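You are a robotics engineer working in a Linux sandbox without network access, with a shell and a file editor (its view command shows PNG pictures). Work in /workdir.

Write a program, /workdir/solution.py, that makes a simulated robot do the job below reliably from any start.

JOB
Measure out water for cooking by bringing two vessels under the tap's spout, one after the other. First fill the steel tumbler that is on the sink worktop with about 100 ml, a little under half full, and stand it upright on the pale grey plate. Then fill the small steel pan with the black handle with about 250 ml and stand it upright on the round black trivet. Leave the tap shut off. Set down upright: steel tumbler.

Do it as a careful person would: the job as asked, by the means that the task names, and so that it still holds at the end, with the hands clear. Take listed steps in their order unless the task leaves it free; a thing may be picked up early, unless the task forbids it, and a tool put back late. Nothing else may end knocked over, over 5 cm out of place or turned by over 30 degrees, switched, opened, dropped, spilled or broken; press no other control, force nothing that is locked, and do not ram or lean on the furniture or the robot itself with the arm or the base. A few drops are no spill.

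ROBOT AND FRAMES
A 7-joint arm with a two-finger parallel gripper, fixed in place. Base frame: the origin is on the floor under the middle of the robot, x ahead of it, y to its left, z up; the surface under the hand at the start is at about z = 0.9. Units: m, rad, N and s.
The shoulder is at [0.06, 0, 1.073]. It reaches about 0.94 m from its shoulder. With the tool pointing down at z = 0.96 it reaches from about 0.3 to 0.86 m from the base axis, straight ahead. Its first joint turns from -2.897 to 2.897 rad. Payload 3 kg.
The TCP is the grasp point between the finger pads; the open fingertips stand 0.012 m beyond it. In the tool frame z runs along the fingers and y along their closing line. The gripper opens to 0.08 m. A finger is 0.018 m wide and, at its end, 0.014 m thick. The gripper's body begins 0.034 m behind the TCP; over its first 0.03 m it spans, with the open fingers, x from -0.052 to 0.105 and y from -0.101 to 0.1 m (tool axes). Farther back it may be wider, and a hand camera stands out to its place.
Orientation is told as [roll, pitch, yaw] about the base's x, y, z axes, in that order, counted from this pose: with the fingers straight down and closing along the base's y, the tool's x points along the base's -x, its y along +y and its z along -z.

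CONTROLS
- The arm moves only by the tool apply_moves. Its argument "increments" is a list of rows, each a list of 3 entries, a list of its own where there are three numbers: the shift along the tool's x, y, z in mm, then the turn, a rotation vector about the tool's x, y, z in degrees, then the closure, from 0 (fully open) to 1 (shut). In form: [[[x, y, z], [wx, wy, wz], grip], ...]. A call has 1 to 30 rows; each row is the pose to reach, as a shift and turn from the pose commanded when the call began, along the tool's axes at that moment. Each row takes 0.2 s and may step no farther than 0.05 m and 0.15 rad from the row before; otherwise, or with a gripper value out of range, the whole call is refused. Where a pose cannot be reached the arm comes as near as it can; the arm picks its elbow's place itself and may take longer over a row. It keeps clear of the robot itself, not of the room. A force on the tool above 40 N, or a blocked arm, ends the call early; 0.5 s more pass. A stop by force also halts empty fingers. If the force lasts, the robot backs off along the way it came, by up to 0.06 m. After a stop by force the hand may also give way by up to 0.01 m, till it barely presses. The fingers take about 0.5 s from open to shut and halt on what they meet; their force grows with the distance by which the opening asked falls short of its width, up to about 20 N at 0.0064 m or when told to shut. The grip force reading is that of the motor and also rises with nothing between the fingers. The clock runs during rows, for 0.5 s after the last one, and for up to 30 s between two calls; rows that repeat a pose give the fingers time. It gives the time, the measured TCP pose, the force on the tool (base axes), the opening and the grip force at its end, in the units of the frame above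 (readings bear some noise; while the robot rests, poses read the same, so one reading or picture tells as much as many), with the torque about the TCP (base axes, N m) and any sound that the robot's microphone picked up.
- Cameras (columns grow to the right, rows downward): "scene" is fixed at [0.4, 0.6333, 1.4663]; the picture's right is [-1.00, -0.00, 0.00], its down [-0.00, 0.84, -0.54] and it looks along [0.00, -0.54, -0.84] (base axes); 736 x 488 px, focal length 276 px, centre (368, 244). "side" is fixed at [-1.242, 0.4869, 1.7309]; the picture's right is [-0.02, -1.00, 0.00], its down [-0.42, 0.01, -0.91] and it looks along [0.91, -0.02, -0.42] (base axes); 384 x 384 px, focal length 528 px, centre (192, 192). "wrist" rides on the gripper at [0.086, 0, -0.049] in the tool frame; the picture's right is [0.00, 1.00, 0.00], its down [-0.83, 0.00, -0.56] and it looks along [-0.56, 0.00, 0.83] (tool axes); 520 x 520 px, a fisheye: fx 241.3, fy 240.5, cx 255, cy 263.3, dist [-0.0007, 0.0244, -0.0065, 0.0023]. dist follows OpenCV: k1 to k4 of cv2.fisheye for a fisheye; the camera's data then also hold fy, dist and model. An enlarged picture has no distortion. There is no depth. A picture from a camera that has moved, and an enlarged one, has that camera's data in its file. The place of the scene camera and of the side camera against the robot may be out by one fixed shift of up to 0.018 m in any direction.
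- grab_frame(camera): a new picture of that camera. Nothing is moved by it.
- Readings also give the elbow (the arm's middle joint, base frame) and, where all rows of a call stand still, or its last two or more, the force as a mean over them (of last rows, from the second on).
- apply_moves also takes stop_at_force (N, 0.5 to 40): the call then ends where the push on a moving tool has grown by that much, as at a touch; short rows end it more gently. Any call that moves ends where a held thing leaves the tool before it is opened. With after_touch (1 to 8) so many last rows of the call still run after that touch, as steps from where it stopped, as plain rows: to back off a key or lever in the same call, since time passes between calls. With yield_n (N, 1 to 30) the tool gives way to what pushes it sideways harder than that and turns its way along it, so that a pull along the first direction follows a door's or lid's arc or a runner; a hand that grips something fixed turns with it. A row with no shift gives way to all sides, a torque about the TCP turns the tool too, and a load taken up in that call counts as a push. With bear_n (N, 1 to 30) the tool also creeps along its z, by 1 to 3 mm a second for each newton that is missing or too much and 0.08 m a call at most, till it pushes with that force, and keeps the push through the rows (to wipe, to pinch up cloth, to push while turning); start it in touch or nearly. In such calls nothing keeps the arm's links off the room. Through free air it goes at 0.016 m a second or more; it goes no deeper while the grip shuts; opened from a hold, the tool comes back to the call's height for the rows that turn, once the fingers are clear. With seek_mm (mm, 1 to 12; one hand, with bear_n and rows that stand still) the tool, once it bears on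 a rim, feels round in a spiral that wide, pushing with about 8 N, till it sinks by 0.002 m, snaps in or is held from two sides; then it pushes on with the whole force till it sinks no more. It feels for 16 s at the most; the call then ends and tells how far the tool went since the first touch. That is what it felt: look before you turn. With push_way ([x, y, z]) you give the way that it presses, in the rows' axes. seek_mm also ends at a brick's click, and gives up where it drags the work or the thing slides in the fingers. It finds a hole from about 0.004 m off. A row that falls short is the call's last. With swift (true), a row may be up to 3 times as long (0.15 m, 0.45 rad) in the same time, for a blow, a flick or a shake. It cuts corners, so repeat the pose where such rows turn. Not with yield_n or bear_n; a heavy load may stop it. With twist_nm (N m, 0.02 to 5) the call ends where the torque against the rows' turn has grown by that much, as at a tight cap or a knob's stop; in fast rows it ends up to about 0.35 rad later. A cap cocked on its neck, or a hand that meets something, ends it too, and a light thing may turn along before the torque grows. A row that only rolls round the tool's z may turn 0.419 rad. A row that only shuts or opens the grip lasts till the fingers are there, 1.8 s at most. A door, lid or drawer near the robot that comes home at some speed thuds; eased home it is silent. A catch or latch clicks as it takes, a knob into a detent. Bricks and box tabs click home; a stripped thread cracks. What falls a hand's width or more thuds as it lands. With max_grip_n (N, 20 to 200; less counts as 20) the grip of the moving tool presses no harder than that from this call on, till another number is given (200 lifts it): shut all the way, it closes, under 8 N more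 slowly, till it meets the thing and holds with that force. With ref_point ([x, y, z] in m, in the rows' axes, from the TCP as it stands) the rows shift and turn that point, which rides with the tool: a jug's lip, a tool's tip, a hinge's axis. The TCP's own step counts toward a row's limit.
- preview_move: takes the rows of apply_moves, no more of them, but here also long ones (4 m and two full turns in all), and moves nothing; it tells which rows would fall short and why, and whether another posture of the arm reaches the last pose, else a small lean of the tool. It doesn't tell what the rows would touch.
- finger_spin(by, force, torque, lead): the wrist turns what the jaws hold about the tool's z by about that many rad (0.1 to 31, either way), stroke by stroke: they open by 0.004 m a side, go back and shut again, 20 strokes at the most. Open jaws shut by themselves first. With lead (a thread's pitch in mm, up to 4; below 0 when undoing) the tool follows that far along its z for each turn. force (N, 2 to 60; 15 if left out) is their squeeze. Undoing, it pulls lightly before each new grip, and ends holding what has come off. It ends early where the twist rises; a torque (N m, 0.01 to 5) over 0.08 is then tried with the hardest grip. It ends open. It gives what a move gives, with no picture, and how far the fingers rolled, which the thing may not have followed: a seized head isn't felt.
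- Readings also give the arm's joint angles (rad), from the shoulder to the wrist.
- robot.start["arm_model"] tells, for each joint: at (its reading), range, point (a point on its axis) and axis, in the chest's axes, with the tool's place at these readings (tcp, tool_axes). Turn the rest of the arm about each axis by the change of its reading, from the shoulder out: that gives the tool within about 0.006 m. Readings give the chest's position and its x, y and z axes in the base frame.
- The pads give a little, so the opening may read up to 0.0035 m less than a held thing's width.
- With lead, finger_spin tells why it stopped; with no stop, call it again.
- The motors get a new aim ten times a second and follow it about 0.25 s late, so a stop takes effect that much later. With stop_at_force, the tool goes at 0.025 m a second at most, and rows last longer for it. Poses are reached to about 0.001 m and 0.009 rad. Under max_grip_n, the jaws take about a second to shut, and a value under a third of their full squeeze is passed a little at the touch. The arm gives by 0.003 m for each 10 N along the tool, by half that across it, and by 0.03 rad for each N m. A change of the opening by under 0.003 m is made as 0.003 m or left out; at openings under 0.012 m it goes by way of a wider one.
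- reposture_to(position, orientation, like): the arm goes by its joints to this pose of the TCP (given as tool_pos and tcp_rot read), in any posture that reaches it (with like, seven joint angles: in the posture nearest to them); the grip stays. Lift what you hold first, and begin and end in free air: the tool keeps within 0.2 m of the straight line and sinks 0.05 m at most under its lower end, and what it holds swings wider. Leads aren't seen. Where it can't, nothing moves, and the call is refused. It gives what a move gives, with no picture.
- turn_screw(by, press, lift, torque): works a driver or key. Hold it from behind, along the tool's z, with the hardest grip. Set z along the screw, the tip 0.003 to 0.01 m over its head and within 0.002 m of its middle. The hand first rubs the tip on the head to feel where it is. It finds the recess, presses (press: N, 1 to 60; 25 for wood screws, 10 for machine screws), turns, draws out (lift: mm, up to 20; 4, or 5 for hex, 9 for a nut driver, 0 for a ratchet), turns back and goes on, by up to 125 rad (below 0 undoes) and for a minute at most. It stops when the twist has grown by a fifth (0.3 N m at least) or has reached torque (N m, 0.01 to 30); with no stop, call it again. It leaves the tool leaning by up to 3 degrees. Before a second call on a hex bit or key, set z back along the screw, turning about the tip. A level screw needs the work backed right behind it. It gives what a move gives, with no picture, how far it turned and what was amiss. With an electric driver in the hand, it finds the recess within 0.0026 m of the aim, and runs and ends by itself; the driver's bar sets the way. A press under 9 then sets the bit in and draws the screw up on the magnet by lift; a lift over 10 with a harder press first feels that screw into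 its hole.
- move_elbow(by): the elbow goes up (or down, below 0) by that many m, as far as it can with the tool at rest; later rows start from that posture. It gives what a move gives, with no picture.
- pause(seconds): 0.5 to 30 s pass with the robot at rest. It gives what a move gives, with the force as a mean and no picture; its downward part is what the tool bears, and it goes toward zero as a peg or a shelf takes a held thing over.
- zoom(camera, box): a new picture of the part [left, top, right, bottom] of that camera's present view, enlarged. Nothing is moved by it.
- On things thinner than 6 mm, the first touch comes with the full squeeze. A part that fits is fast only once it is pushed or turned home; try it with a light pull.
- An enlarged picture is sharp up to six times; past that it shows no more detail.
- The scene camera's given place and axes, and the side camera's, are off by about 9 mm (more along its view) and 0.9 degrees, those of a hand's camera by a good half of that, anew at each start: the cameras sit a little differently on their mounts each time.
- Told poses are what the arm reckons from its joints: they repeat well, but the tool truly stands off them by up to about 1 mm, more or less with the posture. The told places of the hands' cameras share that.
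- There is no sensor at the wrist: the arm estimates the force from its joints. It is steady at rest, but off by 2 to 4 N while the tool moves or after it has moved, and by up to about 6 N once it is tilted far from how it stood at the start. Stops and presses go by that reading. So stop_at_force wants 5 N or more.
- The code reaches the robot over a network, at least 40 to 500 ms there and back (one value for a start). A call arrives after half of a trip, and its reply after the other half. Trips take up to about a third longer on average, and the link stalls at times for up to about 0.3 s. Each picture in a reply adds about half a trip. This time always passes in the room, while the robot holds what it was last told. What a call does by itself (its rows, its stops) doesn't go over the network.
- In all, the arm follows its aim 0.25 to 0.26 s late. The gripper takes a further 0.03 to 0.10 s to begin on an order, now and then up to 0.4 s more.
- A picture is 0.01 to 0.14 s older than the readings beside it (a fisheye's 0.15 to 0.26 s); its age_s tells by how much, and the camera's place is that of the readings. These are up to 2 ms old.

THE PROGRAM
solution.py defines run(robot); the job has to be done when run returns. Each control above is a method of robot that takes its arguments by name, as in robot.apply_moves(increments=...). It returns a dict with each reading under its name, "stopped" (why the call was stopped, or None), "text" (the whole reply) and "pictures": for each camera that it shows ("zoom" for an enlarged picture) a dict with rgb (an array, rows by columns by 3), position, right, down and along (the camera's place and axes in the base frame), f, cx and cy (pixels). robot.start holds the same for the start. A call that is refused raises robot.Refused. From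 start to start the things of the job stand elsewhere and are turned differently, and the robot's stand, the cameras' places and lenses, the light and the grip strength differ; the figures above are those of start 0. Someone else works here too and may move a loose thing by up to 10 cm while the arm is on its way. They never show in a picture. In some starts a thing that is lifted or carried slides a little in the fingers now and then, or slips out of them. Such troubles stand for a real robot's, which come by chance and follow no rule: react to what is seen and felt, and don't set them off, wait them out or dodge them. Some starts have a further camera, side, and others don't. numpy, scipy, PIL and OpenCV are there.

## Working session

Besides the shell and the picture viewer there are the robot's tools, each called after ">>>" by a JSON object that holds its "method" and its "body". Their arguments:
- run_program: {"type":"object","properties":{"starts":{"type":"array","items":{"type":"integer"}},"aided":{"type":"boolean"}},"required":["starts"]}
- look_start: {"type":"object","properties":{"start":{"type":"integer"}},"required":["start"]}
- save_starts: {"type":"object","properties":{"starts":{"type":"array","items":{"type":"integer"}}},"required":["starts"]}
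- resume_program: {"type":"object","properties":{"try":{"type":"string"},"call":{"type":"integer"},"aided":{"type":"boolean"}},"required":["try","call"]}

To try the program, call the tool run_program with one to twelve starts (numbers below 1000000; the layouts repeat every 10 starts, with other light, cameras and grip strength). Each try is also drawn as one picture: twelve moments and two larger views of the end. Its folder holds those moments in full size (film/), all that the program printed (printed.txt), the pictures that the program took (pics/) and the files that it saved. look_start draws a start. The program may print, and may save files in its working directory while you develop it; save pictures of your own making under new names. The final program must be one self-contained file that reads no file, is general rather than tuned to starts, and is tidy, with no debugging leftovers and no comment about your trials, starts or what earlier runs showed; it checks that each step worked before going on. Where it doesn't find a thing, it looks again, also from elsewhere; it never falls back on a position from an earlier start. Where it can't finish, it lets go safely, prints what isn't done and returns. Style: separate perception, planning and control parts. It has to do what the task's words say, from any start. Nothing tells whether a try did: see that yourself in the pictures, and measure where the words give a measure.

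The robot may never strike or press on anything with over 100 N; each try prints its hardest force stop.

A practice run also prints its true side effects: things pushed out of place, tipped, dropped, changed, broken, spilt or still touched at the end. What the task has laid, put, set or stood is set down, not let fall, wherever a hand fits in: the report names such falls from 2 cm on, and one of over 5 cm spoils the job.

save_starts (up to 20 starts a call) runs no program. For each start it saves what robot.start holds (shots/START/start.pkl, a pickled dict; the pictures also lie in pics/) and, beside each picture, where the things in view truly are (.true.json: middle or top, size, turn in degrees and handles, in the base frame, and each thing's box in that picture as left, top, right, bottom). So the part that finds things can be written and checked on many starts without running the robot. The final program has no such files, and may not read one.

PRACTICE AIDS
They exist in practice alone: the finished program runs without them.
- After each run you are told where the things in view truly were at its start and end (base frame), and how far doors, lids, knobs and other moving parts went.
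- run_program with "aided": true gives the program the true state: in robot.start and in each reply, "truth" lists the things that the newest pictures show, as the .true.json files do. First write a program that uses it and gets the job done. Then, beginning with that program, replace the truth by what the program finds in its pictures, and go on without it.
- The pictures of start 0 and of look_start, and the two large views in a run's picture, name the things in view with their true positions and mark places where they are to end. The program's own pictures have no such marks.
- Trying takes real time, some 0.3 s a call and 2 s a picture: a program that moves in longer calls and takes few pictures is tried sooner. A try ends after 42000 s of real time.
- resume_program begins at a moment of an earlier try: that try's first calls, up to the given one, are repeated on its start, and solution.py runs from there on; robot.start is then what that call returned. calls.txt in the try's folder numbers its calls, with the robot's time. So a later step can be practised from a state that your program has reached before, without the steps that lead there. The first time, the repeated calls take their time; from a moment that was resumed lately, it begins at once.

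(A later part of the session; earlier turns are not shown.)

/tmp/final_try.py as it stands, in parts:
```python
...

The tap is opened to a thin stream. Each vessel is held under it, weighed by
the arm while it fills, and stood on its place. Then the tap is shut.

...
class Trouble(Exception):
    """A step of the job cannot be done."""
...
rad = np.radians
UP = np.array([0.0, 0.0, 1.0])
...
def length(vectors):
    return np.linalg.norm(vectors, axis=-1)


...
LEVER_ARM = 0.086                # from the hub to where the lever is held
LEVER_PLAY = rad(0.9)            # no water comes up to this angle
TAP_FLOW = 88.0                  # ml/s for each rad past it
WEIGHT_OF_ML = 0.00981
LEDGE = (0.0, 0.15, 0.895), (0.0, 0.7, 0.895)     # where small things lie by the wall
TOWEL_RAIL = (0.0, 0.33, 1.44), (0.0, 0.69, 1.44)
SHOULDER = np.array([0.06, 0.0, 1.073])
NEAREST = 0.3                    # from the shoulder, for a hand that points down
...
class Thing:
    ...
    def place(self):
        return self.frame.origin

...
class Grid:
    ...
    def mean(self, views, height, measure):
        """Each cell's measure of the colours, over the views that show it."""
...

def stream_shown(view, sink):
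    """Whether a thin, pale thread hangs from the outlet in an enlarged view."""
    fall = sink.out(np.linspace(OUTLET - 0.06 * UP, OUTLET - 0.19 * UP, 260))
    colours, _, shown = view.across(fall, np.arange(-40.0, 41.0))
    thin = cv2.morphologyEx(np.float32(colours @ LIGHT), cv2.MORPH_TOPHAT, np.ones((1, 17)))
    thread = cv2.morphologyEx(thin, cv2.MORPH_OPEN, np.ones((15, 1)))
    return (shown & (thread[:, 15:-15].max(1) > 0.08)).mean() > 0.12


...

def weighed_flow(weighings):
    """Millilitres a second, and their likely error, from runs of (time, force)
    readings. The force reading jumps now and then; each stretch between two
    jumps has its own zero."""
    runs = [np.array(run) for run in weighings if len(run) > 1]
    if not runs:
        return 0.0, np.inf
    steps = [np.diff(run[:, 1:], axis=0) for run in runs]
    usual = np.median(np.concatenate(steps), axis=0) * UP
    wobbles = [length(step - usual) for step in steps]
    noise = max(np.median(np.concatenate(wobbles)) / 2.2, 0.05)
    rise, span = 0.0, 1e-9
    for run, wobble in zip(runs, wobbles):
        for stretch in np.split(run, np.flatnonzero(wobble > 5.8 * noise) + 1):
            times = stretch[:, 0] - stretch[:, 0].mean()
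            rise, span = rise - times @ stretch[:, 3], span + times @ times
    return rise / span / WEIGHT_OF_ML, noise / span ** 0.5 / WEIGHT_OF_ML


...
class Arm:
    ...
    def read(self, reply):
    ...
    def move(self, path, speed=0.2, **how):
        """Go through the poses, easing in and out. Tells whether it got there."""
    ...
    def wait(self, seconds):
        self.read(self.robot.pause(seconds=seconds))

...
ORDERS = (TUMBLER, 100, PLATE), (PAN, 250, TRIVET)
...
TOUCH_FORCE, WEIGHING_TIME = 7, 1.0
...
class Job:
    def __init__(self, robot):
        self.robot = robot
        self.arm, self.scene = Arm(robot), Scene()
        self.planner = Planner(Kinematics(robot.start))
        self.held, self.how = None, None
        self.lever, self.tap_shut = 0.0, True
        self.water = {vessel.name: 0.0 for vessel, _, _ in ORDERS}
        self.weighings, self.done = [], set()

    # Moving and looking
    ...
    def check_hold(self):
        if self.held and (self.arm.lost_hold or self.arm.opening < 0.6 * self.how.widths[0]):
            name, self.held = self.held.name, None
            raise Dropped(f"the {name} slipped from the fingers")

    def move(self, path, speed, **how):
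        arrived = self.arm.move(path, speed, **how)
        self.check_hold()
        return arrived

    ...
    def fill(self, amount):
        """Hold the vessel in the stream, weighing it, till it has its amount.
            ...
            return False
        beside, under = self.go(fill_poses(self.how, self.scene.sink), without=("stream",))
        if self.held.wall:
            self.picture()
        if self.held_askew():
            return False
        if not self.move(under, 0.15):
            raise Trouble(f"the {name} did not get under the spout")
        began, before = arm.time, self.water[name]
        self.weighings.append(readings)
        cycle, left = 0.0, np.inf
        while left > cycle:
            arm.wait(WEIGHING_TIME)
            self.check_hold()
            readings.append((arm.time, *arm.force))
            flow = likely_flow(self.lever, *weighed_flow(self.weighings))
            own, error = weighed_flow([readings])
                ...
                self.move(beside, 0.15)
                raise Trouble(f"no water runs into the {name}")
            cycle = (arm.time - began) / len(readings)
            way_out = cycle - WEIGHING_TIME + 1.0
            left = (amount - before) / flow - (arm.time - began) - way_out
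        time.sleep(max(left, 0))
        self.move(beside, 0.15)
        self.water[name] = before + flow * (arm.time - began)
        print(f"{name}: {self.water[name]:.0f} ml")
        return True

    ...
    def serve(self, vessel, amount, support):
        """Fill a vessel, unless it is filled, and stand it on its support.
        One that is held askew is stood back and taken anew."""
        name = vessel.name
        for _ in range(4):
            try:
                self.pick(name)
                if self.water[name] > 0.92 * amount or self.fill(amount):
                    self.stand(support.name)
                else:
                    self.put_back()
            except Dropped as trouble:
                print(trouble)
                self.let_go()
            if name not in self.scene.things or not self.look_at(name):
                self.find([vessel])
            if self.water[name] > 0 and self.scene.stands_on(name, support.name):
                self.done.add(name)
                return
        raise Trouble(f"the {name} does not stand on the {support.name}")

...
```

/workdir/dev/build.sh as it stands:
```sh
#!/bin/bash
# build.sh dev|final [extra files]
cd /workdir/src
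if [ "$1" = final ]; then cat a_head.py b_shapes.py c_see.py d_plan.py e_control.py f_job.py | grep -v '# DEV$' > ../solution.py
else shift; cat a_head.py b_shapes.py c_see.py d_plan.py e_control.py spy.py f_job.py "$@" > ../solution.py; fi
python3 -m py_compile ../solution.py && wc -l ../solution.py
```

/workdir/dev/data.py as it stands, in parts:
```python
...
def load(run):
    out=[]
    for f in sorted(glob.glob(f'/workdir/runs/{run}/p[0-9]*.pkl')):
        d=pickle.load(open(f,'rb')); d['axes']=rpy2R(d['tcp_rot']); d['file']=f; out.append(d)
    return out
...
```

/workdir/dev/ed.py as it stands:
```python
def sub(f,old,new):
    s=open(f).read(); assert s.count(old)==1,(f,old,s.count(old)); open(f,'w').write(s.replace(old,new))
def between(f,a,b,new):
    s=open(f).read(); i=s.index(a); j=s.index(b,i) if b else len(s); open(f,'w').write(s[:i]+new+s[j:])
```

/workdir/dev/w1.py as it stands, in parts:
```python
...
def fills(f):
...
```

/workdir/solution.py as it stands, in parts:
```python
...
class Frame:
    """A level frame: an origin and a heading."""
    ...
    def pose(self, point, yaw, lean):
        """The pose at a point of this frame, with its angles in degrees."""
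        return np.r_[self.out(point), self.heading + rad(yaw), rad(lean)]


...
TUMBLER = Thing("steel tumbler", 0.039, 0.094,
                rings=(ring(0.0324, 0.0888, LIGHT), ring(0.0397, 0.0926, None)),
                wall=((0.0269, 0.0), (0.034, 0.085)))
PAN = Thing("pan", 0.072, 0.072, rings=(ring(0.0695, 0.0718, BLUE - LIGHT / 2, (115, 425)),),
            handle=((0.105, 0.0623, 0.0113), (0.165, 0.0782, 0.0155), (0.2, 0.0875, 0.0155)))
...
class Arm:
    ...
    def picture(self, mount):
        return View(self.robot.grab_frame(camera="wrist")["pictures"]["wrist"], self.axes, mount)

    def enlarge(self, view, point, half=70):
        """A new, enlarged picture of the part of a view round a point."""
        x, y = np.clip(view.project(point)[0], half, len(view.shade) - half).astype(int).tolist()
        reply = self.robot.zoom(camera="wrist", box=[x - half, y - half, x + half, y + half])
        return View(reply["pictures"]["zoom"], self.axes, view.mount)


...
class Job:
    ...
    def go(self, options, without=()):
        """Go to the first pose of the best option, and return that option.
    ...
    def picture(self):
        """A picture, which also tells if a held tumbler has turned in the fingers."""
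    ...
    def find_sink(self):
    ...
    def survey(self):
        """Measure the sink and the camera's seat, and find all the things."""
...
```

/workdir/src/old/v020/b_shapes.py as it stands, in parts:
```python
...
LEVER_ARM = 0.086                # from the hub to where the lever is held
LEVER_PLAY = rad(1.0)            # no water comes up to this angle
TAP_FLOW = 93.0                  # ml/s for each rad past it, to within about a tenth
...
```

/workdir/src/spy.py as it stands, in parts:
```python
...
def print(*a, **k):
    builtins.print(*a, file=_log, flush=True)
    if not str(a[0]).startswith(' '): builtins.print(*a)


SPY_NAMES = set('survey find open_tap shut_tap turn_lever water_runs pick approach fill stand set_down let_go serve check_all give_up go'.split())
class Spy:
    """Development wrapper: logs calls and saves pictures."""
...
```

```bash
cd /workdir/src; python3 - <<'E'
exec(open('../dev/ed.py').read())
between('c_see.py','def weighed_flow(','def stream_shown(' if False else None,'''def weighed_flows(readings):
    """Millilitres a second by the force on the tool and by its sinking, and
    their likely errors, from rows of time, force and height. The readings jump
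    now and then; each stretch between two jumps has its own zero."""
    steps = np.diff(readings[:, 1:4], axis=0)
    wobbles = length(steps - np.median(steps[:, 2]) * UP)
    noise = max(np.median(wobbles) / 2.2, 0.05)
    rise, span = 0.0, 1e-9
    for stretch in np.split(readings, np.flatnonzero(wobbles > 5.8 * noise) + 1):
        stretch = stretch - stretch.mean(0)
        times = stretch[:, 0]
        rise, span = rise - times @ stretch[:, 3:], span + times @ times
    per_ml = WEIGHT_OF_ML * np.array([1, ARM_GIVE])
    return rise / span / per_ml, np.array([noise, HEIGHT_NOISE]) / span ** 0.5 / per_ml


def likely_flow(expected, readings):
    """The flow that the tap is set to, unless both of the arm's scales speak
    against it. Either one alone may stick or slip."""
    if len(readings) > 4:
        flows, errors = weighed_flows(np.array(readings))
        print('   scales', np.round(flows, 1), np.round(errors, 1), 'expected %.2f' % expected)  # DEV
        if (np.abs(flows - expected) > 4 * errors + 0.2 * expected).all():
            return np.median([expected, *flows])
    return expected
''')
sub('b_shapes.py','LEVER_PLAY = rad(0.9) ','LEVER_PLAY = rad(1.0) ')
sub('b_shapes.py','''WEIGHT_OF_ML = 0.00981
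''','''WEIGHT_OF_ML = 0.00981
ARM_GIVE = 0.00033               # how far the hand sinks for each newton
HEIGHT_NOISE = 0.00003           # of its readings
''')
between('f_job.py','        began, before = arm.time','        print(f"{name}: {self.water','''        began, expected = arm.time, TAP_FLOW * (self.lever - LEVER_PLAY)
        cycle, left = 0.0, np.inf
        while left > cycle:
            arm.wait(WEIGHING_TIME)
            self.check_hold()
            readings.append((arm.time, *arm.force, arm.position[2]))
            flow, spent = likely_flow(expected, readings), arm.time - began
            if flow < 0.4 * expected and spent > amount / expected:
                self.move(beside, 0.15)
                raise Trouble(f"no water runs into the {name}")
            cycle = spent / len(readings)
            way_out = cycle - WEIGHING_TIME + 1.0
            left = amount / max(flow, 0.4 * expected) - spent - way_out
        time.sleep(max(left, 0))
        self.move(beside, 0.15)
        self.water[name] = flow * (arm.time - began)
        print('   flow %.2f lever %.2f in stream %.2f' % (flow, expected, arm.time - began))  # DEV
''')
sub('f_job.py','''        self.water = {vessel.name: 0.0 for vessel, _, _ in ORDERS}
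        self.weighings, self.done = [], set()
''','''        self.filled, self.done = set(), set()
''')
sub('f_job.py','''        self.water[name] = flow * (arm.time - began)
''','''        self.filled.add(name)
''')
sub('f_job.py','{self.water[name]:.0f} ml','about {flow * (arm.time - began):.0f} ml')
sub('f_job.py','if self.water[name] > 0.92 * amount or self.fill(amount):','if name in self.filled or self.fill(amount):')
sub('f_job.py','if self.water[name] > 0 and self.scene','if name in self.filled and self.scene')
sub('a_head.py','''The tap is opened to a thin stream. Each vessel is held under it, weighed by
the arm while it fills, and stood on its place. Then the tap is shut.''','''The tap is set to a thin stream of known flow. Each vessel is held under it for
the time that its amount takes, while the arm checks the growing weight, and is
stood on its place. Then the tap is shut.''')
E
grep -n "self.water\b\|weighings" *.py | grep -v stub; ../dev/build.sh final; cp ../solution.py /tmp/final_try.py; cat > ../dev/w2.py <<'E'
import sys,pickle,ast,re,numpy as np
sys.path.insert(0,'/tmp'); import final_try as S
D=[(n,88*np.radians(t-1.1),r[:,[0,7,8,9,3]]) for n,e,t,r in pickle.load(open('/tmp/fills.pkl','rb'))]
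for run,lev in (('030_start177',5.5),('031_start122',5.9)):
    rows=[]
    for l in open(f'/workdir/runs/{run}/printed.txt'):
        t=float(l.split()[0]); L=[ast.literal_eval(x) for x in re.findall(r'\[.*?\]',l)]
        rows.append([t,*L[0],L[2][2]])
    rows=np.array(rows)
    D+= [(run,88*np.radians(lev-1.1),rows[:9 if '177' in run else 99]),(run+'b',88*np.radians(lev-1.1),rows[1:10 if '177' in run else 99])]
W=[]
for n,E,r in D:
    worst=(0,)
    for a in range(len(r)-4):
      for k in range(a+5,len(r)+1):
        f,e=S.weighed_flows(r[a:k]); m=(f-E)/(4*e+0.2*E)
        v=abs(np.median([0,*m]))
        if v>worst[0]: worst=(round(v,2),n,a,k,np.round(f,1),np.round(e,1),round(E,1))
    W.append(worst)
for w in sorted(W,key=lambda w:-w[0])[:8]: print(w)
# other flows, and none
for factor in (0.5,2,3):
    print(factor,[ (len(r),round(S.likely_flow(E*factor,r)/E,2)) for n,E,r in D[::5]])
g=np.random.default_rng(0)
for n in (7,8,9,10,20):
    print('dry',n,np.mean([S.likely_flow(7.2,np.c_[np.arange(n)*1.7,np.round(g.normal(size=(n,3))*0.08,1),np.full(n,0.97)])<2.9 for _ in range(500)]))
E
python3 ../dev/w2.py
```

```text
1293 ../solution.py
(np.float64(1.07), '028_start59', 7, 17, array([1.7, 2.9]), array([0.7, 0.6]), np.float64(6.9))
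(np.float64(0.82), '028_start52', 13, 21, array([2.9, 2.3]), array([0.6, 0.8]), np.float64(6.0))
(np.float64(0.6), '020_start35', 7, 18, array([4.9, 4.4]), array([0.6, 0.6]), np.float64(7.4))
(np.float64(0.57), '020_start43', 6, 11, array([4.3, 3.2]), array([0.8, 1.5]), np.float64(7.5))
(np.float64(0.51), '031_start122', 13, 23, array([3.8, 5.3]), array([0.5, 0.6]), np.float64(7.4))
(np.float64(0.51), '031_start122b', 12, 22, array([3.8, 5.3]), array([0.5, 0.6]), np.float64(7.4))
(np.float64(0.48), '028_start67', 2, 8, array([9.2, 9.6]), array([1.1, 1.3]), np.float64(6.5))
(np.float64(0.44), '024_start19', 7, 14, array([5.2, 3.1]), array([0.8, 1. ]), np.float64(7.2))
0.5 [(7, np.float64(0.5)), (23, np.float64(0.85)), (7, np.float64(0.93)), (13, np.float64(1.02)), (9, np.float64(0.5)), (17, np.float64(0.77)), (7, np.float64(0.5)), (6, np.float64(0.5)), (18, np.float64(1.07)), (7, np.float64(0.5)), (17, np.float64(1.03)), (9, np.float64(0.5)), (19, np.float64(0.94)), (9, np.float64(0.5))]
2 [(7, np.float64(2.0)), (23, np.float64(0.98)), (7, np.float64(2.0)), (13, np.float64(1.07)), (9, np.float64(0.84)), (17, np.float64(1.02)), (7, np.float64(0.9)), (6, np.float64(2.0)), (18, np.float64(1.14)), (7, np.float64(1.04)), (17, np.float64(1.15)), (9, np.float64(1.03)), (19, np.float64(1.26)), (9, np.float64(0.97))]
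3 [(7, np.float64(1.18)), (23, np.float64(0.98)), (7, np.float64(1.15)), (13, np.float64(1.07)), (9, np.float64(0.84)), (17, np.float64(1.02)), (7, np.float64(0.9)), (6, np.float64(0.98)), (18, np.float64(1.14)), (7, np.float64(1.04)), (17, np.float64(1.15)), (9, np.float64(1.03)), (19, np.float64(1.26)), (9, np.float64(0.97))]
dry 7 0.914
dry 8 0.98
dry 9 0.99
dry 10 0.988
dry 20 1.0
```

```bash
cd /workdir; python3 - <<'E'
import pickle,numpy as np
np.set_printoptions(suppress=True,linewidth=200,precision=4)
for n,e,t,r in pickle.load(open('/tmp/fills.pkl','rb')):
    if n in ('028_start59','028_start52','028_start60') and len(r)>12: print(n); print(r[:,[0,1,2,3,7,8,9,10,11,12]])
E
```

```text
028_start52
[[153.1      0.4725   0.3021   0.9703   2.1     -0.1     -3.3     -0.08     0.72    -0.09  ]
 [154.8      0.4724   0.3022   0.9709   1.8     -0.3     -3.1     -0.04     0.72    -0.18  ]
 [156.6      0.4724   0.3022   0.9709   1.8     -0.3     -3.2     -0.05     0.73    -0.19  ]
 [158.3      0.4724   0.3022   0.9708   1.8     -0.4     -3.4     -0.04     0.74    -0.18  ]
 [160.1      0.4724   0.3022   0.9708   1.8     -0.5     -3.5     -0.04     0.76    -0.19  ]
 [161.9      0.4724   0.3022   0.9707   1.9     -0.4     -3.5     -0.03     0.78    -0.18  ]
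 [163.6      0.4724   0.3022   0.9707   1.8     -0.4     -3.7     -0.04     0.78    -0.19  ]
 [165.3      0.4724   0.3022   0.9707   1.8     -0.4     -3.8     -0.04     0.81    -0.18  ]
 [167.1      0.4724   0.3022   0.9706   1.9     -0.4     -3.9     -0.04     0.83    -0.18  ]
 [168.8      0.4723   0.3022   0.9706   1.8     -0.4     -4.      -0.02     0.82    -0.19  ]
 [170.5      0.4723   0.3022   0.9705   1.8     -0.3     -4.1     -0.04     0.84    -0.19  ]
 [172.3      0.4723   0.3022   0.9705   1.9     -0.4     -4.2     -0.03     0.87    -0.19  ]
 [174.       0.4723   0.3022   0.9705   1.8     -0.4     -4.3     -0.03     0.87    -0.19  ]
 [175.8      0.4723   0.3022   0.9704   1.8     -0.4     -4.4     -0.03     0.89    -0.19  ]
 [177.5      0.4723   0.3022   0.9704   1.9     -0.3     -4.6     -0.04     0.91    -0.19  ]
 [179.2      0.4723   0.3022   0.9704   1.7     -0.4     -4.5     -0.02     0.91    -0.19  ]
 [180.9      0.4723   0.3022   0.9703   1.7     -0.4     -4.7     -0.03     0.92    -0.19  ]
 [182.7      0.4719   0.3025   0.9704   1.8     -0.4     -4.5      0.03     0.92    -0.17  ]
 [184.4      0.4719   0.3025   0.9704   1.9     -0.4     -4.7      0.03     0.94    -0.16  ]
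 [186.2      0.4719   0.3025   0.9703   1.8     -0.4     -4.8      0.05     0.95    -0.16  ]
 [188.1      0.4719   0.3025   0.9703   1.8     -0.4     -4.8      0.04     0.96    -0.16  ]]
028_start59
[[140.9      0.5191  -0.1037   0.9703  -0.7      0.8     -4.1      0.31    -0.05     0.07  ]
 [142.7      0.5191  -0.1037   0.9702  -0.7      1.      -4.       0.29    -0.03     0.05  ]
 [144.5      0.5191  -0.1037   0.9702  -0.6      0.9     -4.1      0.31    -0.02     0.04  ]
 [146.2      0.519   -0.1039   0.97    -0.7      1.1     -4.2      0.33    -0.02     0.04  ]
 [148.       0.519   -0.1039   0.97    -0.7      1.      -4.4      0.34    -0.01     0.04  ]
 [149.7      0.519   -0.1039   0.97    -0.7      1.1     -4.5      0.34     0.       0.05  ]
 [151.4      0.519   -0.1039   0.9699  -0.7      1.      -4.5      0.37     0.01     0.05  ]
 [153.2      0.519   -0.1039   0.9699  -0.7      1.      -4.7      0.39     0.04     0.05  ]
 [154.9      0.519   -0.1039   0.9698  -0.6      0.9     -5.       0.39     0.05     0.06  ]
 [156.6      0.519   -0.1039   0.9698  -0.6      0.9     -5.       0.43     0.03     0.04  ]
 [158.4      0.519   -0.1039   0.9697  -0.7      0.9     -5.1      0.44     0.05     0.06  ]
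 [160.1      0.5189  -0.1036   0.9698  -0.3      0.9     -4.8      0.5      0.15     0.08  ]
 [161.8      0.5189  -0.1036   0.9698  -0.3      0.8     -4.9      0.51     0.16     0.07  ]
 [163.6      0.5189  -0.1036   0.9698  -0.2      0.9     -4.8      0.51     0.16     0.08  ]
 [165.3      0.5189  -0.1036   0.9697  -0.3      1.      -5.1      0.53     0.16     0.08  ]
 [167.1      0.5189  -0.1036   0.9697  -0.3      0.8     -5.1      0.56     0.17     0.07  ]
 [168.8      0.5189  -0.1036   0.9697  -0.3      0.8     -5.2      0.56     0.18     0.09  ]
 [170.6      0.5189  -0.1036   0.9696  -0.2      0.8     -5.3      0.59     0.21     0.08  ]
 [172.3      0.5189  -0.1036   0.9696  -0.3      0.8     -5.5      0.59     0.2      0.09  ]]
028_start60
[[140.6      0.4741   0.2737   0.9697  -0.6      0.7     -1.5     -0.12     0.44     0.25  ]
 [142.2      0.4741   0.2737   0.9696  -0.7      0.6     -1.7     -0.14     0.45     0.24  ]
 [143.8      0.4741   0.2737   0.9696  -0.6      0.6     -1.7     -0.13     0.45     0.24  ]
 [145.3      0.4741   0.2737   0.9696  -0.5      0.6     -1.8     -0.14     0.48     0.23  ]
 [146.9      0.4741   0.2737   0.9695  -0.6      0.6     -1.8     -0.14     0.47     0.24  ]
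 [148.4      0.4741   0.2737   0.9695  -0.6      0.6     -2.      -0.13     0.53     0.25  ]
 [150.       0.4741   0.2737   0.9694  -0.5      0.5     -2.1     -0.15     0.54     0.24  ]
 [151.6      0.4741   0.2737   0.9694  -0.6      0.6     -2.2     -0.15     0.53     0.26  ]
 [153.1      0.4741   0.2737   0.9694  -0.7      0.6     -2.3     -0.16     0.53     0.25  ]
 [154.7      0.4736   0.2737   0.9698   0.       1.      -1.9     -0.12     0.65     0.2   ]
 [156.2      0.4738   0.2737   0.9698   0.8      0.7     -2.9     -0.09     0.7      0.19  ]
 [157.8      0.4738   0.2737   0.9698   0.8      0.7     -2.8     -0.08     0.7      0.19  ]
 [159.4      0.4738   0.2737   0.9698   0.7      0.7     -2.9     -0.09     0.71     0.2   ]
 [160.9      0.4738   0.2737   0.9697   0.7      0.7     -3.      -0.08     0.74     0.19  ]
 [162.5      0.4738   0.2737   0.9697   0.7      0.7     -3.1     -0.07     0.74     0.18  ]
 [164.1      0.4738   0.2737   0.9697   0.7      0.7     -3.3     -0.09     0.76     0.18  ]
 [165.6      0.4738   0.2737   0.9696   0.7      0.7     -3.3     -0.07     0.76     0.2   ]
 [167.2      0.4738   0.2737   0.9696   0.7      0.7     -3.5     -0.1      0.78     0.21  ]
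 [168.8      0.4738   0.2737   0.9696   0.7      0.7     -3.5     -0.08     0.81     0.21  ]
 [170.3      0.4738   0.2737   0.9695   0.7      0.7     -3.7     -0.09     0.81     0.2   ]
 [171.9      0.4738   0.2737   0.9695   0.7      0.7     -3.8     -0.07     0.81     0.19  ]
 [173.4      0.4738   0.2737   0.9695   0.7      0.7     -3.9     -0.08     0.84     0.21  ]]
```

```bash
cd /workdir/src; python3 - <<'E'
exec(open('../dev/ed.py').read())
between('c_see.py','def weighed_flows(','    per_ml =','''def weighed_flows(readings):
    """Millilitres a second by the force on the tool and by its sinking, and
    their likely errors, from rows of time, force and position. The readings
    jump now and then; each stretch between two jumps has its own zero."""
    _, pushes, shifts = np.split(np.diff(readings, axis=0), [1, 4], axis=1)
    wobbles = length(pushes - np.median(pushes[:, 2]) * UP)
    noise = max(np.median(wobbles) / 2.2, 0.05)
    jumps = (wobbles > 5.8 * noise) | (length(shifts) > 6 * PLACE_NOISE)
    rise, span = 0.0, 1e-9
    for stretch in np.split(readings, np.flatnonzero(jumps) + 1):
        stretch = stretch - stretch.mean(0)
        times = stretch[:, 0]
        rise, span = rise - times @ stretch[:, [3, 6]], span + times @ times
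''')
sub('c_see.py','HEIGHT_NOISE','PLACE_NOISE')
sub('b_shapes.py','HEIGHT_NOISE = 0.00003           # of its readings','PLACE_NOISE = 0.00003            # of the readings of its place')
sub('f_job.py','*arm.force, arm.position[2])','*arm.force, *arm.position)')
E
../dev/build.sh final; cp ../solution.py /tmp/final_try.py; cd ../dev; sed -i 's/\[0,7,8,9,3\]/[0,7,8,9,1,2,3]/; s/\*L\[0\],L\[2\]\[2\]/*L[0],*L[2]/; s/np.full(n,0.97)/np.full((n,3),0.97)/' w2.py; python3 w2.py
```

```text
1294 ../solution.py
(np.float64(0.6), '020_start35', 7, 18, array([4.9, 4.4]), array([0.6, 0.6]), np.float64(7.4))
(np.float64(0.6), '020_start43', 6, 13, array([4.3, 3.1]), array([0.9, 1.5]), np.float64(7.5))
(np.float64(0.48), '028_start67', 2, 8, array([9.2, 9.6]), array([1.1, 1.3]), np.float64(6.5))
(np.float64(0.45), '020_start47', 12, 17, array([ 2.3, -0.2]), array([2. , 3.6]), np.float64(6.9))
(np.float64(0.43), '028_start55', 2, 12, array([8. , 8.5]), array([0.3, 0.5]), np.float64(6.9))
(np.float64(0.42), '020_start40', 0, 7, array([5. , 4.2]), array([0.6, 1.1]), np.float64(6.6))
(np.float64(0.42), '020_start48', 2, 9, array([9.6, 9.2]), array([1., 1.]), np.float64(6.9))
(np.float64(0.41), '028_start56', 3, 9, array([2.8, 2.8]), array([1.6, 1.4]), np.float64(6.0))
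0.5 [(7, np.float64(0.5)), (23, np.float64(0.85)), (7, np.float64(0.5)), (13, np.float64(1.11)), (9, np.float64(0.5)), (17, np.float64(0.96)), (7, np.float64(0.5)), (6, np.float64(0.5)), (18, np.float64(1.07)), (7, np.float64(0.5)), (17, np.float64(1.06)), (9, np.float64(0.5)), (19, np.float64(0.94)), (9, np.float64(0.5))]
2 [(7, np.float64(2.0)), (23, np.float64(0.98)), (7, np.float64(0.91)), (13, np.float64(1.17)), (9, np.float64(0.84)), (17, np.float64(0.96)), (7, np.float64(0.9)), (6, np.float64(2.0)), (18, np.float64(1.14)), (7, np.float64(1.04)), (17, np.float64(1.14)), (9, np.float64(1.03)), (19, np.float64(0.98)), (9, np.float64(0.97))]
3 [(7, np.float64(1.18)), (23, np.float64(0.98)), (7, np.float64(0.91)), (13, np.float64(1.17)), (9, np.float64(0.84)), (17, np.float64(0.96)), (7, np.float64(0.9)), (6, np.float64(0.98)), (18, np.float64(1.14)), (7, np.float64(1.04)), (17, np.float64(1.14)), (9, np.float64(1.03)), (19, np.float64(0.98)), (9, np.float64(0.97))]
dry 7 0.914
dry 8 0.98
dry 9 0.99
dry 10 0.988
dry 20 1.0
```

```bash
cd /workdir; cp solution.py src/old/final_032.py; awk 'length>100{print FILENAME": "FNR": "length}' solution.py; grep -nE "DEV|Spy" solution.py; sed -n '/def fill(self/,/def set_down/p' solution.py; cd dev; python3 mc.py 2 | cut -c1-60
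```

```text
    def fill(self, amount):
        """Hold the vessel in the stream, weighing it, till it has its amount.
        Tells whether it sat well enough in the fingers for that."""
        arm, name, readings = self.arm, self.held.name, []
        if self.held_askew():
            return False
        beside, under = self.go(fill_poses(self.how, self.scene.sink), without=("stream",))
        if self.held.wall:
            self.picture()
        if self.held_askew():
            return False
        if not self.move(under, 0.15):
            raise Trouble(f"the {name} did not get under the spout")
        began, expected = arm.time, TAP_FLOW * (self.lever - LEVER_PLAY)
        cycle, left = 0.0, np.inf
        while left > cycle:
            arm.wait(WEIGHING_TIME)
            self.check_hold()
            readings.append((arm.time, *arm.force, *arm.position))
            flow, spent = likely_flow(expected, readings), arm.time - began
            if flow < 0.4 * expected and spent > amount / expected:
                self.move(beside, 0.15)
                raise Trouble(f"no water runs into the {name}")
            cycle = spent / len(readings)
            way_out = cycle - WEIGHING_TIME + 1.0
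            left = amount / max(flow, 0.4 * expected) - spent - way_out
        time.sleep(max(left, 0))
        self.move(beside, 0.15)
        self.filled.add(name)
        print(f"{name}: about {flow * (arm.time - began):.0f} ml")
        return True

    def set_down(self, pose):
2 ok (np.int64(45), np.float64(0.788), np.float64(-0.188)) s
```

>>> {"method": "run_program", "body": {"starts": [200,211,222,233,244,255,266,277,288,299]}}

```text
start 200: the program ran to its end; ended at 249 s after 127 calls; force stops 0; side effects: none; picture: runs/032_start200/film.png
truly, at the start (base frame, m): steel tumbler middle [0.403, 0.591, 0.947], turned -50.0 degrees; side plate middle [0.218, 0.697, 0.911], turned 38.0 degrees; milk pan middle [0.27, 0.402, 0.949], turned -135.0 degrees; trivet middle [0.062, 0.52, 0.909], turned -58.0 degrees; tap spout middle [0.706, 0.369, 1.172], turned to 0.0 degrees (shut 0.0, open 60.0)
truly, at the end (base frame, m): steel tumbler middle [0.219, 0.696, 0.952], turned 84.0 degrees; side plate middle [0.218, 0.697, 0.911], turned 38.0 degrees; milk pan middle [-0.004, 0.555, 0.967], turned 153.0 degrees; trivet middle [0.062, 0.52, 0.909], turned -58.0 degrees; washing-up liquid middle [0.481, 0.707, 1.012], turned -45.0 degrees
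truly, parts that move: tap spout turns from 0 (shut) to 60 (open) degrees: 0 at the start, 0 to 0 on the way, 0 at the end; tap lever turns from 0 (shut) to 40 (open) degrees: 0 at the start, 0 to 5.5 on the way, 0 at the end; mixer speed dial turns from 0 (shut) to 120 (open) degrees: 0 at the start, 0 to 0 on the way, 0 at the end; crockery unit drawer slides from 0 (shut) to 475 (open) mm: 0 at the start, 0 to 0 on the way, 0 at the end
steel tumbler: about 100 ml
pan: about 250 ml
Done: both vessels are filled and stand in their places, and the tap is shut

start 211: the program ran to its end; ended at 234 s after 117 calls; force stops 0; side effects: none; picture: runs/032_start211/film.png
truly, at the start (base frame, m): steel tumbler middle [0.646, 0.099, 0.947], turned -148.0 degrees; side plate middle [0.6, 0.33, 0.911], turned -90.0 degrees; milk pan middle [0.425, 0.143, 0.949], turned 180.0 degrees; trivet middle [0.375, 0.385, 0.909], turned -99.0 degrees
truly, at the end (base frame, m): steel tumbler middle [0.601, 0.328, 0.952], turned -138.0 degrees; side plate middle [0.6, 0.33, 0.911], turned -90.0 degrees; milk pan middle [0.308, 0.419, 0.967], turned 156.0 degrees; trivet middle [0.375, 0.385, 0.909], turned -99.0 degrees; washing-up liquid middle [0.79, 0.21, 1.012], turned -90.0 degrees
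truly, parts that move: tap spout turns from 0 (shut) to 60 (open) degrees: 0 at the start, 0 to 0 on the way, 0 at the end; tap lever turns from 0 (shut) to 40 (open) degrees: 0 at the start, 0 to 5.9 on the way, -0 at the end; mixer speed dial turns from 0 (shut) to 120 (open) degrees: 0 at the start, 0 to 0 on the way, 0 at the end
steel tumbler: about 100 ml
pan: about 250 ml
Done: both vessels are filled and stand in their places, and the tap is shut

start 222: the program ran to its end; ended at 265 s after 127 calls; force stops 0; side effects: none; picture: runs/032_start222/film.png
truly, at the start (base frame, m): steel tumbler middle [0.451, 0.516, 0.947], turned -142.0 degrees; side plate middle [0.261, 0.658, 0.911], turned -45.0 degrees; milk pan middle [0.27, 0.402, 0.949], turned -135.0 degrees; trivet middle [0.009, 0.558, 0.909], turned 162.0 degrees; tap spout middle [0.706, 0.369, 1.172], turned to 0.0 degrees (shut 0.0, open 60.0); washing-up liquid middle [0.481, 0.707, 1.012], turned -45.0 degrees; sponge middle [0.554, 0.626, 0.918]; plug middle [0.638, 0.539, 0.916], turned -45.0 degrees
truly, at the end (base frame, m): steel tumbler middle [0.263, 0.657, 0.952], turned -86.0 degrees; side plate middle [0.261, 0.658, 0.911], turned -45.0 degrees; milk pan middle [0.007, 0.482, 0.967], turned -91.0 degrees; trivet middle [0.009, 0.558, 0.909], turned 162.0 degrees; washing-up liquid middle [0.481, 0.707, 1.012], turned -45.0 degrees
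truly, parts that move: tap spout turns from 0 (shut) to 60 (open) degrees: 0 at the start, 0 to 0 on the way, 0 at the end; tap lever turns from 0 (shut) to 40 (open) degrees: 0 at the start, 0 to 5.4 on the way, 0 at the end; mixer speed dial turns from 0 (shut) to 120 (open) degrees: 0 at the start, 0 to 0 on the way, 0 at the end
steel tumbler: about 100 ml
pan: about 250 ml
Done: both vessels are filled and stand in their places, and the tap is shut

start 233: the program ran to its end; ended at 273 s after 139 calls; force stops 0; side effects: none; picture: runs/032_start233/film.png
truly, at the start (base frame, m): steel tumbler middle [0.653, 0.079, 0.947], turned -28.0 degrees; side plate middle [0.6, 0.28, 0.911], turned -90.0 degrees; milk pan middle [0.425, 0.093, 0.949], turned 180.0 degrees; trivet middle [0.386, 0.377, 0.909], turned -3.0 degrees; tap spout middle [0.71, -0.239, 1.172], turned to 0.0 degrees (shut 0.0, open 60.0); tap lever middle [0.788, -0.298, 0.972], turned to 0.0 degrees (shut 0.0, open 40.0)
truly, at the end (base frame, m): steel tumbler middle [0.597, 0.279, 0.952], turned -91.0 degrees; side plate middle [0.6, 0.28, 0.911], turned -90.0 degrees; milk pan middle [0.329, 0.425, 0.967], turned 145.0 degrees; trivet middle [0.386, 0.377, 0.909], turned -3.0 degrees; washing-up liquid middle [0.79, 0.16, 1.012], turned -90.0 degrees
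truly, parts that move: tap spout turns from 0 (shut) to 60 (open) degrees: 0 at the start, 0 to 0 on the way, 0 at the end; tap lever turns from 0 (shut) to 40 (open) degrees: 0 at the start, 0 to 5.5 on the way, 0 at the end; mixer speed dial turns from 0 (shut) to 120 (open) degrees: 0 at the start, 0 to 0 on the way, 0 at the end; crockery unit drawer slides from 0 (shut) to 475 (open) mm: 0 at the start, 0 to 0 on the way, 0 at the end
steel tumbler: about 100 ml
pan: about 251 ml
Done: both vessels are filled and stand in their places, and the tap is shut

start 244: the program ran to its end; ended at 263 s after 126 calls; force stops 0; side effects: none; picture: runs/032_start244/film.png
truly, at the start (base frame, m): steel tumbler middle [0.342, 0.62, 0.947], turned 131.0 degrees; side plate middle [0.212, 0.733, 0.911], turned -46.0 degrees; milk pan middle [0.235, 0.437, 0.949], turned -135.0 degrees; trivet middle [0.017, 0.591, 0.909], turned -130.0 degrees; washing-up liquid middle [0.445, 0.742, 1.012], turned -45.0 degrees
truly, at the end (base frame, m): steel tumbler middle [0.211, 0.729, 0.952], turned -135.0 degrees; side plate middle [0.212, 0.733, 0.911], turned -46.0 degrees; milk pan middle [-0.052, 0.572, 0.967], turned -162.0 degrees; trivet middle [0.017, 0.591, 0.909], turned -130.0 degrees; washing-up liquid middle [0.445, 0.742, 1.012], turned -45.0 degrees
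truly, parts that move: tap spout turns from 0 (shut) to 60 (open) degrees: 0 at the start, 0 to 0 on the way, 0 at the end; tap lever turns from 0 (shut) to 40 (open) degrees: 0 at the start, 0 to 6.1 on the way, 0 at the end; mixer speed dial turns from 0 (shut) to 120 (open) degrees: 0 at the start, 0 to 0 on the way, 0 at the end
steel tumbler: about 100 ml
pan: about 250 ml
Done: both vessels are filled and stand in their places, and the tap is shut

start 255: the program ran to its end; ended at 239 s after 121 calls; force stops 0; side effects: none; picture: runs/032_start255/film.png
truly, at the start (base frame, m): steel tumbler middle [0.433, 0.595, 0.947], turned 133.0 degrees; side plate middle [0.262, 0.658, 0.911], turned -45.0 degrees; milk pan middle [0.27, 0.402, 0.949], turned -135.0 degrees; trivet middle [0.003, 0.535, 0.909], turned 32.0 degrees; washing-up liquid middle [0.481, 0.707, 1.012], turned -45.0 degrees
truly, at the end (base frame, m): steel tumbler middle [0.267, 0.657, 0.952], turned 176.0 degrees; side plate middle [0.262, 0.658, 0.911], turned -45.0 degrees; milk pan middle [-0.057, 0.573, 0.967], turned 149.0 degrees; trivet middle [0.003, 0.535, 0.909], turned 32.0 degrees; washing-up liquid middle [0.481, 0.707, 1.012], turned -45.0 degrees
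truly, parts that move: tap spout turns from 0 (shut) to 60 (open) degrees: 0 at the start, 0 to 0 on the way, 0 at the end; tap lever turns from 0 (shut) to 40 (open) degrees: 0 at the start, 0 to 5 on the way, -0 at the end; mixer speed dial turns from 0 (shut) to 120 (open) degrees: 0 at the start, 0 to 0 on the way, 0 at the end; crockery unit drawer slides from 0 (shut) to 475 (open) mm: 0 at the start, 0 to 0 on the way, 0 at the end
steel tumbler: about 100 ml
pan: about 250 ml
Done: both vessels are filled and stand in their places, and the tap is shut

start 266: the program ran to its end; ended at 271 s after 139 calls; force stops 0; side effects: none; picture: runs/032_start266/film.png
truly, at the start (base frame, m): steel tumbler middle [0.481, 0.621, 0.947], turned 46.0 degrees; side plate middle [0.291, 0.719, 0.911], turned 145.0 degrees; milk pan middle [0.305, 0.437, 0.949], turned -135.0 degrees; trivet middle [0.069, 0.554, 0.909], turned -48.0 degrees; tap spout middle [0.741, 0.404, 1.172], turned to 0.0 degrees (shut 0.0, open 60.0)
truly, at the end (base frame, m): steel tumbler middle [0.291, 0.719, 0.952], turned 90.0 degrees; side plate middle [0.291, 0.719, 0.911], turned 144.0 degrees; milk pan middle [0.002, 0.531, 0.967], turned -157.0 degrees; trivet middle [0.069, 0.554, 0.909], turned -48.0 degrees; washing-up liquid middle [0.516, 0.742, 1.012], turned -45.0 degrees
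truly, parts that move: tap spout turns from 0 (shut) to 60 (open) degrees: 0 at the start, 0 to 0 on the way, 0 at the end; tap lever turns from 0 (shut) to 40 (open) degrees: 0 at the start, 0 to 5.5 on the way, -0 at the end; mixer speed dial turns from 0 (shut) to 120 (open) degrees: 0 at the start, 0 to 0 on the way, 0 at the end; crockery unit drawer slides from 0 (shut) to 475 (open) mm: 0 at the start, 0 to 0 on the way, 0 at the end
steel tumbler: about 100 ml
pan: about 251 ml
Done: both vessels are filled and stand in their places, and the tap is shut

start 277: the program ran to its end; ended at 273 s after 119 calls; force stops 0; side effects: none; picture: runs/032_start277/film.png
truly, at the start (base frame, m): steel tumbler middle [0.694, 0.105, 0.947], turned 179.0 degrees; side plate middle [0.578, 0.341, 0.911], turned -65.0 degrees; milk pan middle [0.49, 0.085, 0.949], turned 5.0 degrees; trivet middle [0.336, 0.377, 0.909], turned 2.0 degrees; tap spout middle [0.71, -0.239, 1.172], turned to 0.0 degrees (shut 0.0, open 60.0); tap lever middle [0.788, -0.298, 0.972], turned to 0.0 degrees (shut 0.0, open 40.0)
truly, at the end (base frame, m): steel tumbler middle [0.58, 0.336, 0.952], turned -27.0 degrees; side plate middle [0.578, 0.341, 0.911], turned -65.0 degrees; milk pan middle [0.316, 0.445, 0.967], turned 108.0 degrees; trivet middle [0.336, 0.377, 0.909], turned 2.0 degrees; washing-up liquid middle [0.79, 0.16, 1.012], turned -90.0 degrees
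truly, parts that move: tap spout turns from 0 (shut) to 60 (open) degrees: 0 at the start, 0 to 0 on the way, 0 at the end; tap lever turns from 0 (shut) to 40 (open) degrees: 0 at the start, 0 to 6 on the way, -0 at the end; mixer speed dial turns from 0 (shut) to 120 (open) degrees: 0 at the start, 0 to 0 on the way, 0 at the end; crockery unit drawer slides from 0 (shut) to 475 (open) mm: 0 at the start, 0 to 0 on the way, 0 at the end
steel tumbler: about 101 ml
pan: about 250 ml
Done: both vessels are filled and stand in their places, and the tap is shut

start 288: the program ran to its end; ended at 262 s after 118 calls; force stops 0; side effects: none; picture: runs/032_start288/film.png
truly, at the start (base frame, m): steel tumbler middle [0.45, 0.646, 0.947], turned 96.0 degrees; side plate middle [0.262, 0.728, 0.911], turned -45.0 degrees; milk pan middle [0.27, 0.473, 0.949], turned -135.0 degrees; trivet middle [0.021, 0.61, 0.909], turned -122.0 degrees
truly, at the end (base frame, m): steel tumbler middle [0.264, 0.728, 0.952], turned 141.0 degrees; side plate middle [0.262, 0.728, 0.911], turned -45.0 degrees; milk pan middle [-0.048, 0.591, 0.967], turned -162.0 degrees; trivet middle [0.021, 0.61, 0.909], turned -122.0 degrees; washing-up liquid middle [0.481, 0.778, 1.012], turned -45.0 degrees
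truly, parts that move: tap spout turns from 0 (shut) to 60 (open) degrees: 0 at the start, 0 to 0 on the way, 0 at the end; tap lever turns from 0 (shut) to 40 (open) degrees: 0 at the start, 0 to 5.3 on the way, 0 at the end; mixer speed dial turns from 0 (shut) to 120 (open) degrees: 0 at the start, 0 to 0 on the way, 0 at the end; crockery unit drawer slides from 0 (shut) to 475 (open) mm: 0 at the start, 0 to 0 on the way, 0 at the end
steel tumbler: about 100 ml
pan: about 250 ml
Done: both vessels are filled and stand in their places, and the tap is shut

start 299: the program ran to its end; ended at 277 s after 118 calls; force stops 0; side effects: none; picture: runs/032_start299/film.png
truly, at the start (base frame, m): steel tumbler middle [0.67, 0.102, 0.947], turned -151.0 degrees; side plate middle [0.604, 0.333, 0.911], turned -91.0 degrees; milk pan middle [0.425, 0.093, 0.949], turned 180.0 degrees; trivet middle [0.376, 0.336, 0.909], turned 78.0 degrees; tap spout middle [0.71, -0.239, 1.172], turned to 0.0 degrees (shut 0.0, open 60.0); tap lever middle [0.788, -0.298, 0.972], turned to 0.0 degrees (shut 0.0, open 40.0); plug middle [0.782, -0.07, 0.916], turned -90.0 degrees
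truly, at the end (base frame, m): steel tumbler middle [0.604, 0.331, 0.952], turned -140.0 degrees; side plate middle [0.604, 0.333, 0.911], turned -91.0 degrees; milk pan middle [0.309, 0.361, 0.967], turned 161.0 degrees; trivet middle [0.376, 0.336, 0.909], turned 78.0 degrees; washing-up liquid middle [0.79, 0.16, 1.012], turned -90.0 degrees
truly, parts that move: tap spout turns from 0 (shut) to 60 (open) degrees: 0 at the start, 0 to 0 on the way, 0 at the end; tap lever turns from 0 (shut) to 40 (open) degrees: 0 at the start, 0 to 5 on the way, 0 at the end; mixer speed dial turns from 0 (shut) to 120 (open) degrees: 0 at the start, 0 to 0 on the way, 0 at the end
steel tumbler: about 100 ml
pan: about 251 ml
Done: both vessels are filled and stand in their places, and the tap is shut
```

```bash
cd /workdir; cmp solution.py src/old/final_032.py && echo same; for d in runs/032_*; do echo $d $(tail -1 $d/calls.txt); done
python3 - <<'E'
import pickle,json
st=pickle.load(open('/workdir/runs/028_start51/p000.pkl','rb'))
open('/workdir/src/x_measure.py','w').write('''

MODEL = %r


def level_pictures(self):
    def level(name, shift, h):
        v = self.scene.things[name]
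        heading = np.arctan2(v.place[1], v.place[0])
        options = [[Frame(v.place, heading + rad(a)).pose((0.086 - shift, 0, v.height + h), 0, lean)] for a in range(-180, 180, 30) for lean in (0, 12)]
        self.go(options)
        view = self.arm.picture(self.scene.mount)
        self.arm.enlarge(view, v.place + v.height * 0.7 * UP, 55 if v.wall else 85)
    print('   MOUNT', self.scene.mount.tolist())
    for name in (TUMBLER.name, PAN.name):
        print('   PLACE', name, self.scene.things[name].place.tolist())
        for shift, h in ((0.01, 0.16), (0.075, 0.16)) if name != PAN.name else ((0.03, 0.17), (0.17, 0.11)):
            level(name, shift, h)


SPY_NAMES.add('level')


def run(robot):
    robot = Spy(robot)
    if 'arm_model' not in robot.start:
        print('no model')
        return
    job = Job(robot)
    job.find_sink()
    job.survey()
    level_pictures(job)
''' % None)
E
dev/build.sh dev x_measure.py
```

```text
same
runs/032_start200 127 248.6 s grab_frame
runs/032_start211 117 233.8 s grab_frame
runs/032_start222 127 264.7 s grab_frame
runs/032_start233 139 272.5 s grab_frame
runs/032_start244 126 262.9 s grab_frame
runs/032_start255 121 239.2 s grab_frame
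runs/032_start266 139 271.1 s grab_frame
runs/032_start277 119 272.8 s grab_frame
runs/032_start288 118 261.6 s grab_frame
runs/032_start299 118 276.3 s grab_frame
1399 ../solution.py
```

>>> {"method": "resume_program", "body": {"try": "032_start200", "call": 127, "aided": true}}

```text
start 200: the program ran to its end; ended at 292 s after 24 calls; force stops 0; side effects: none; picture: runs/033_start200/film.png
truly, at the start (base frame, m): steel tumbler middle [0.403, 0.591, 0.947], turned -50.0 degrees; side plate middle [0.218, 0.697, 0.911], turned 38.0 degrees; milk pan middle [0.27, 0.402, 0.949], turned -135.0 degrees; trivet middle [0.062, 0.52, 0.909], turned -58.0 degrees; tap spout middle [0.706, 0.369, 1.172], turned to 0.0 degrees (shut 0.0, open 60.0)
truly, at the end (base frame, m): steel tumbler middle [0.219, 0.696, 0.952], turned 84.0 degrees; side plate middle [0.218, 0.697, 0.911], turned 38.0 degrees; milk pan middle [-0.004, 0.555, 0.967], turned 153.0 degrees; trivet middle [0.062, 0.52, 0.909], turned -58.0 degrees; tongs middle [-0.362, 0.614, 0.915], turned 115.0 degrees
truly, parts that move: tap spout turns from 0 (shut) to 60 (open) degrees: 0 at the start, 0 to 0 on the way, 0 at the end; tap lever turns from 0 (shut) to 40 (open) degrees: 0 at the start, 0 to 5.5 on the way, 0 at the end; mixer speed dial turns from 0 (shut) to 120 (open) degrees: 0 at the start, 0 to 0 on the way, 0 at the end; crockery unit drawer slides from 0 (shut) to 475 (open) mm: 0 at the start, 0 to 0 on the way, 0 at the end
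```

```bash
cd /workdir; ls; ls runs | tail -30; cmp solution.py src/old/final_032.py; cd dev; python3 lev.py 033_start200
```

```text
__pycache__
dev
pics
runs
shots
solution.py
src
start0
v
028_start54
028_start55
028_start56
028_start58
028_start59
028_start60
028_start67
029_start100
029_start111
029_start122
029_start133
029_start144
029_start155
029_start166
029_start177
029_start188
029_start199
030_start177
031_start122
032_start200
032_start211
032_start222
032_start233
032_start244
032_start255
032_start266
032_start277
032_start288
032_start299
033_start200
solution.py src/old/final_032.py differ: byte 16571, line 375
033_start200 steel tumbler 2 r 0.0286 z 0.0496 score 0.058
033_start200 pan 2 r 0.0630 z 0.0280 score 0.048
```

>>> {"method": "resume_program", "body": {"try": "032_start211", "call": 117, "aided": true}}

```text
start 211: the program ran to its end; ended at 293 s after 31 calls; force stops 0; side effects: none; picture: runs/034_start211/film.png
truly, at the start (base frame, m): steel tumbler middle [0.646, 0.099, 0.947], turned -148.0 degrees; side plate middle [0.6, 0.33, 0.911], turned -90.0 degrees; milk pan middle [0.425, 0.143, 0.949], turned 180.0 degrees; trivet middle [0.375, 0.385, 0.909], turned -99.0 degrees
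truly, at the end (base frame, m): steel tumbler middle [0.601, 0.328, 0.952], turned -138.0 degrees; side plate middle [0.6, 0.33, 0.911], turned -90.0 degrees; milk pan middle [0.308, 0.419, 0.967], turned 156.0 degrees; trivet middle [0.375, 0.385, 0.909], turned -99.0 degrees; mixer speed dial middle [0.597, 0.68, 0.985], turned to 0.0 degrees (shut 0.0, open 120.0); ladle middle [0.285, 0.73, 0.944], turned 82.0 degrees
truly, parts that move: tap spout turns from 0 (shut) to 60 (open) degrees: 0 at the start, 0 to 0 on the way, 0 at the end; tap lever turns from 0 (shut) to 40 (open) degrees: 0 at the start, 0 to 5.9 on the way, -0 at the end; mixer speed dial turns from 0 (shut) to 120 (open) degrees: 0 at the start, 0 to 0 on the way, 0 at the end; crockery unit drawer slides from 0 (shut) to 475 (open) mm: 0 at the start, 0 to 0 on the way, 0 at the end
```

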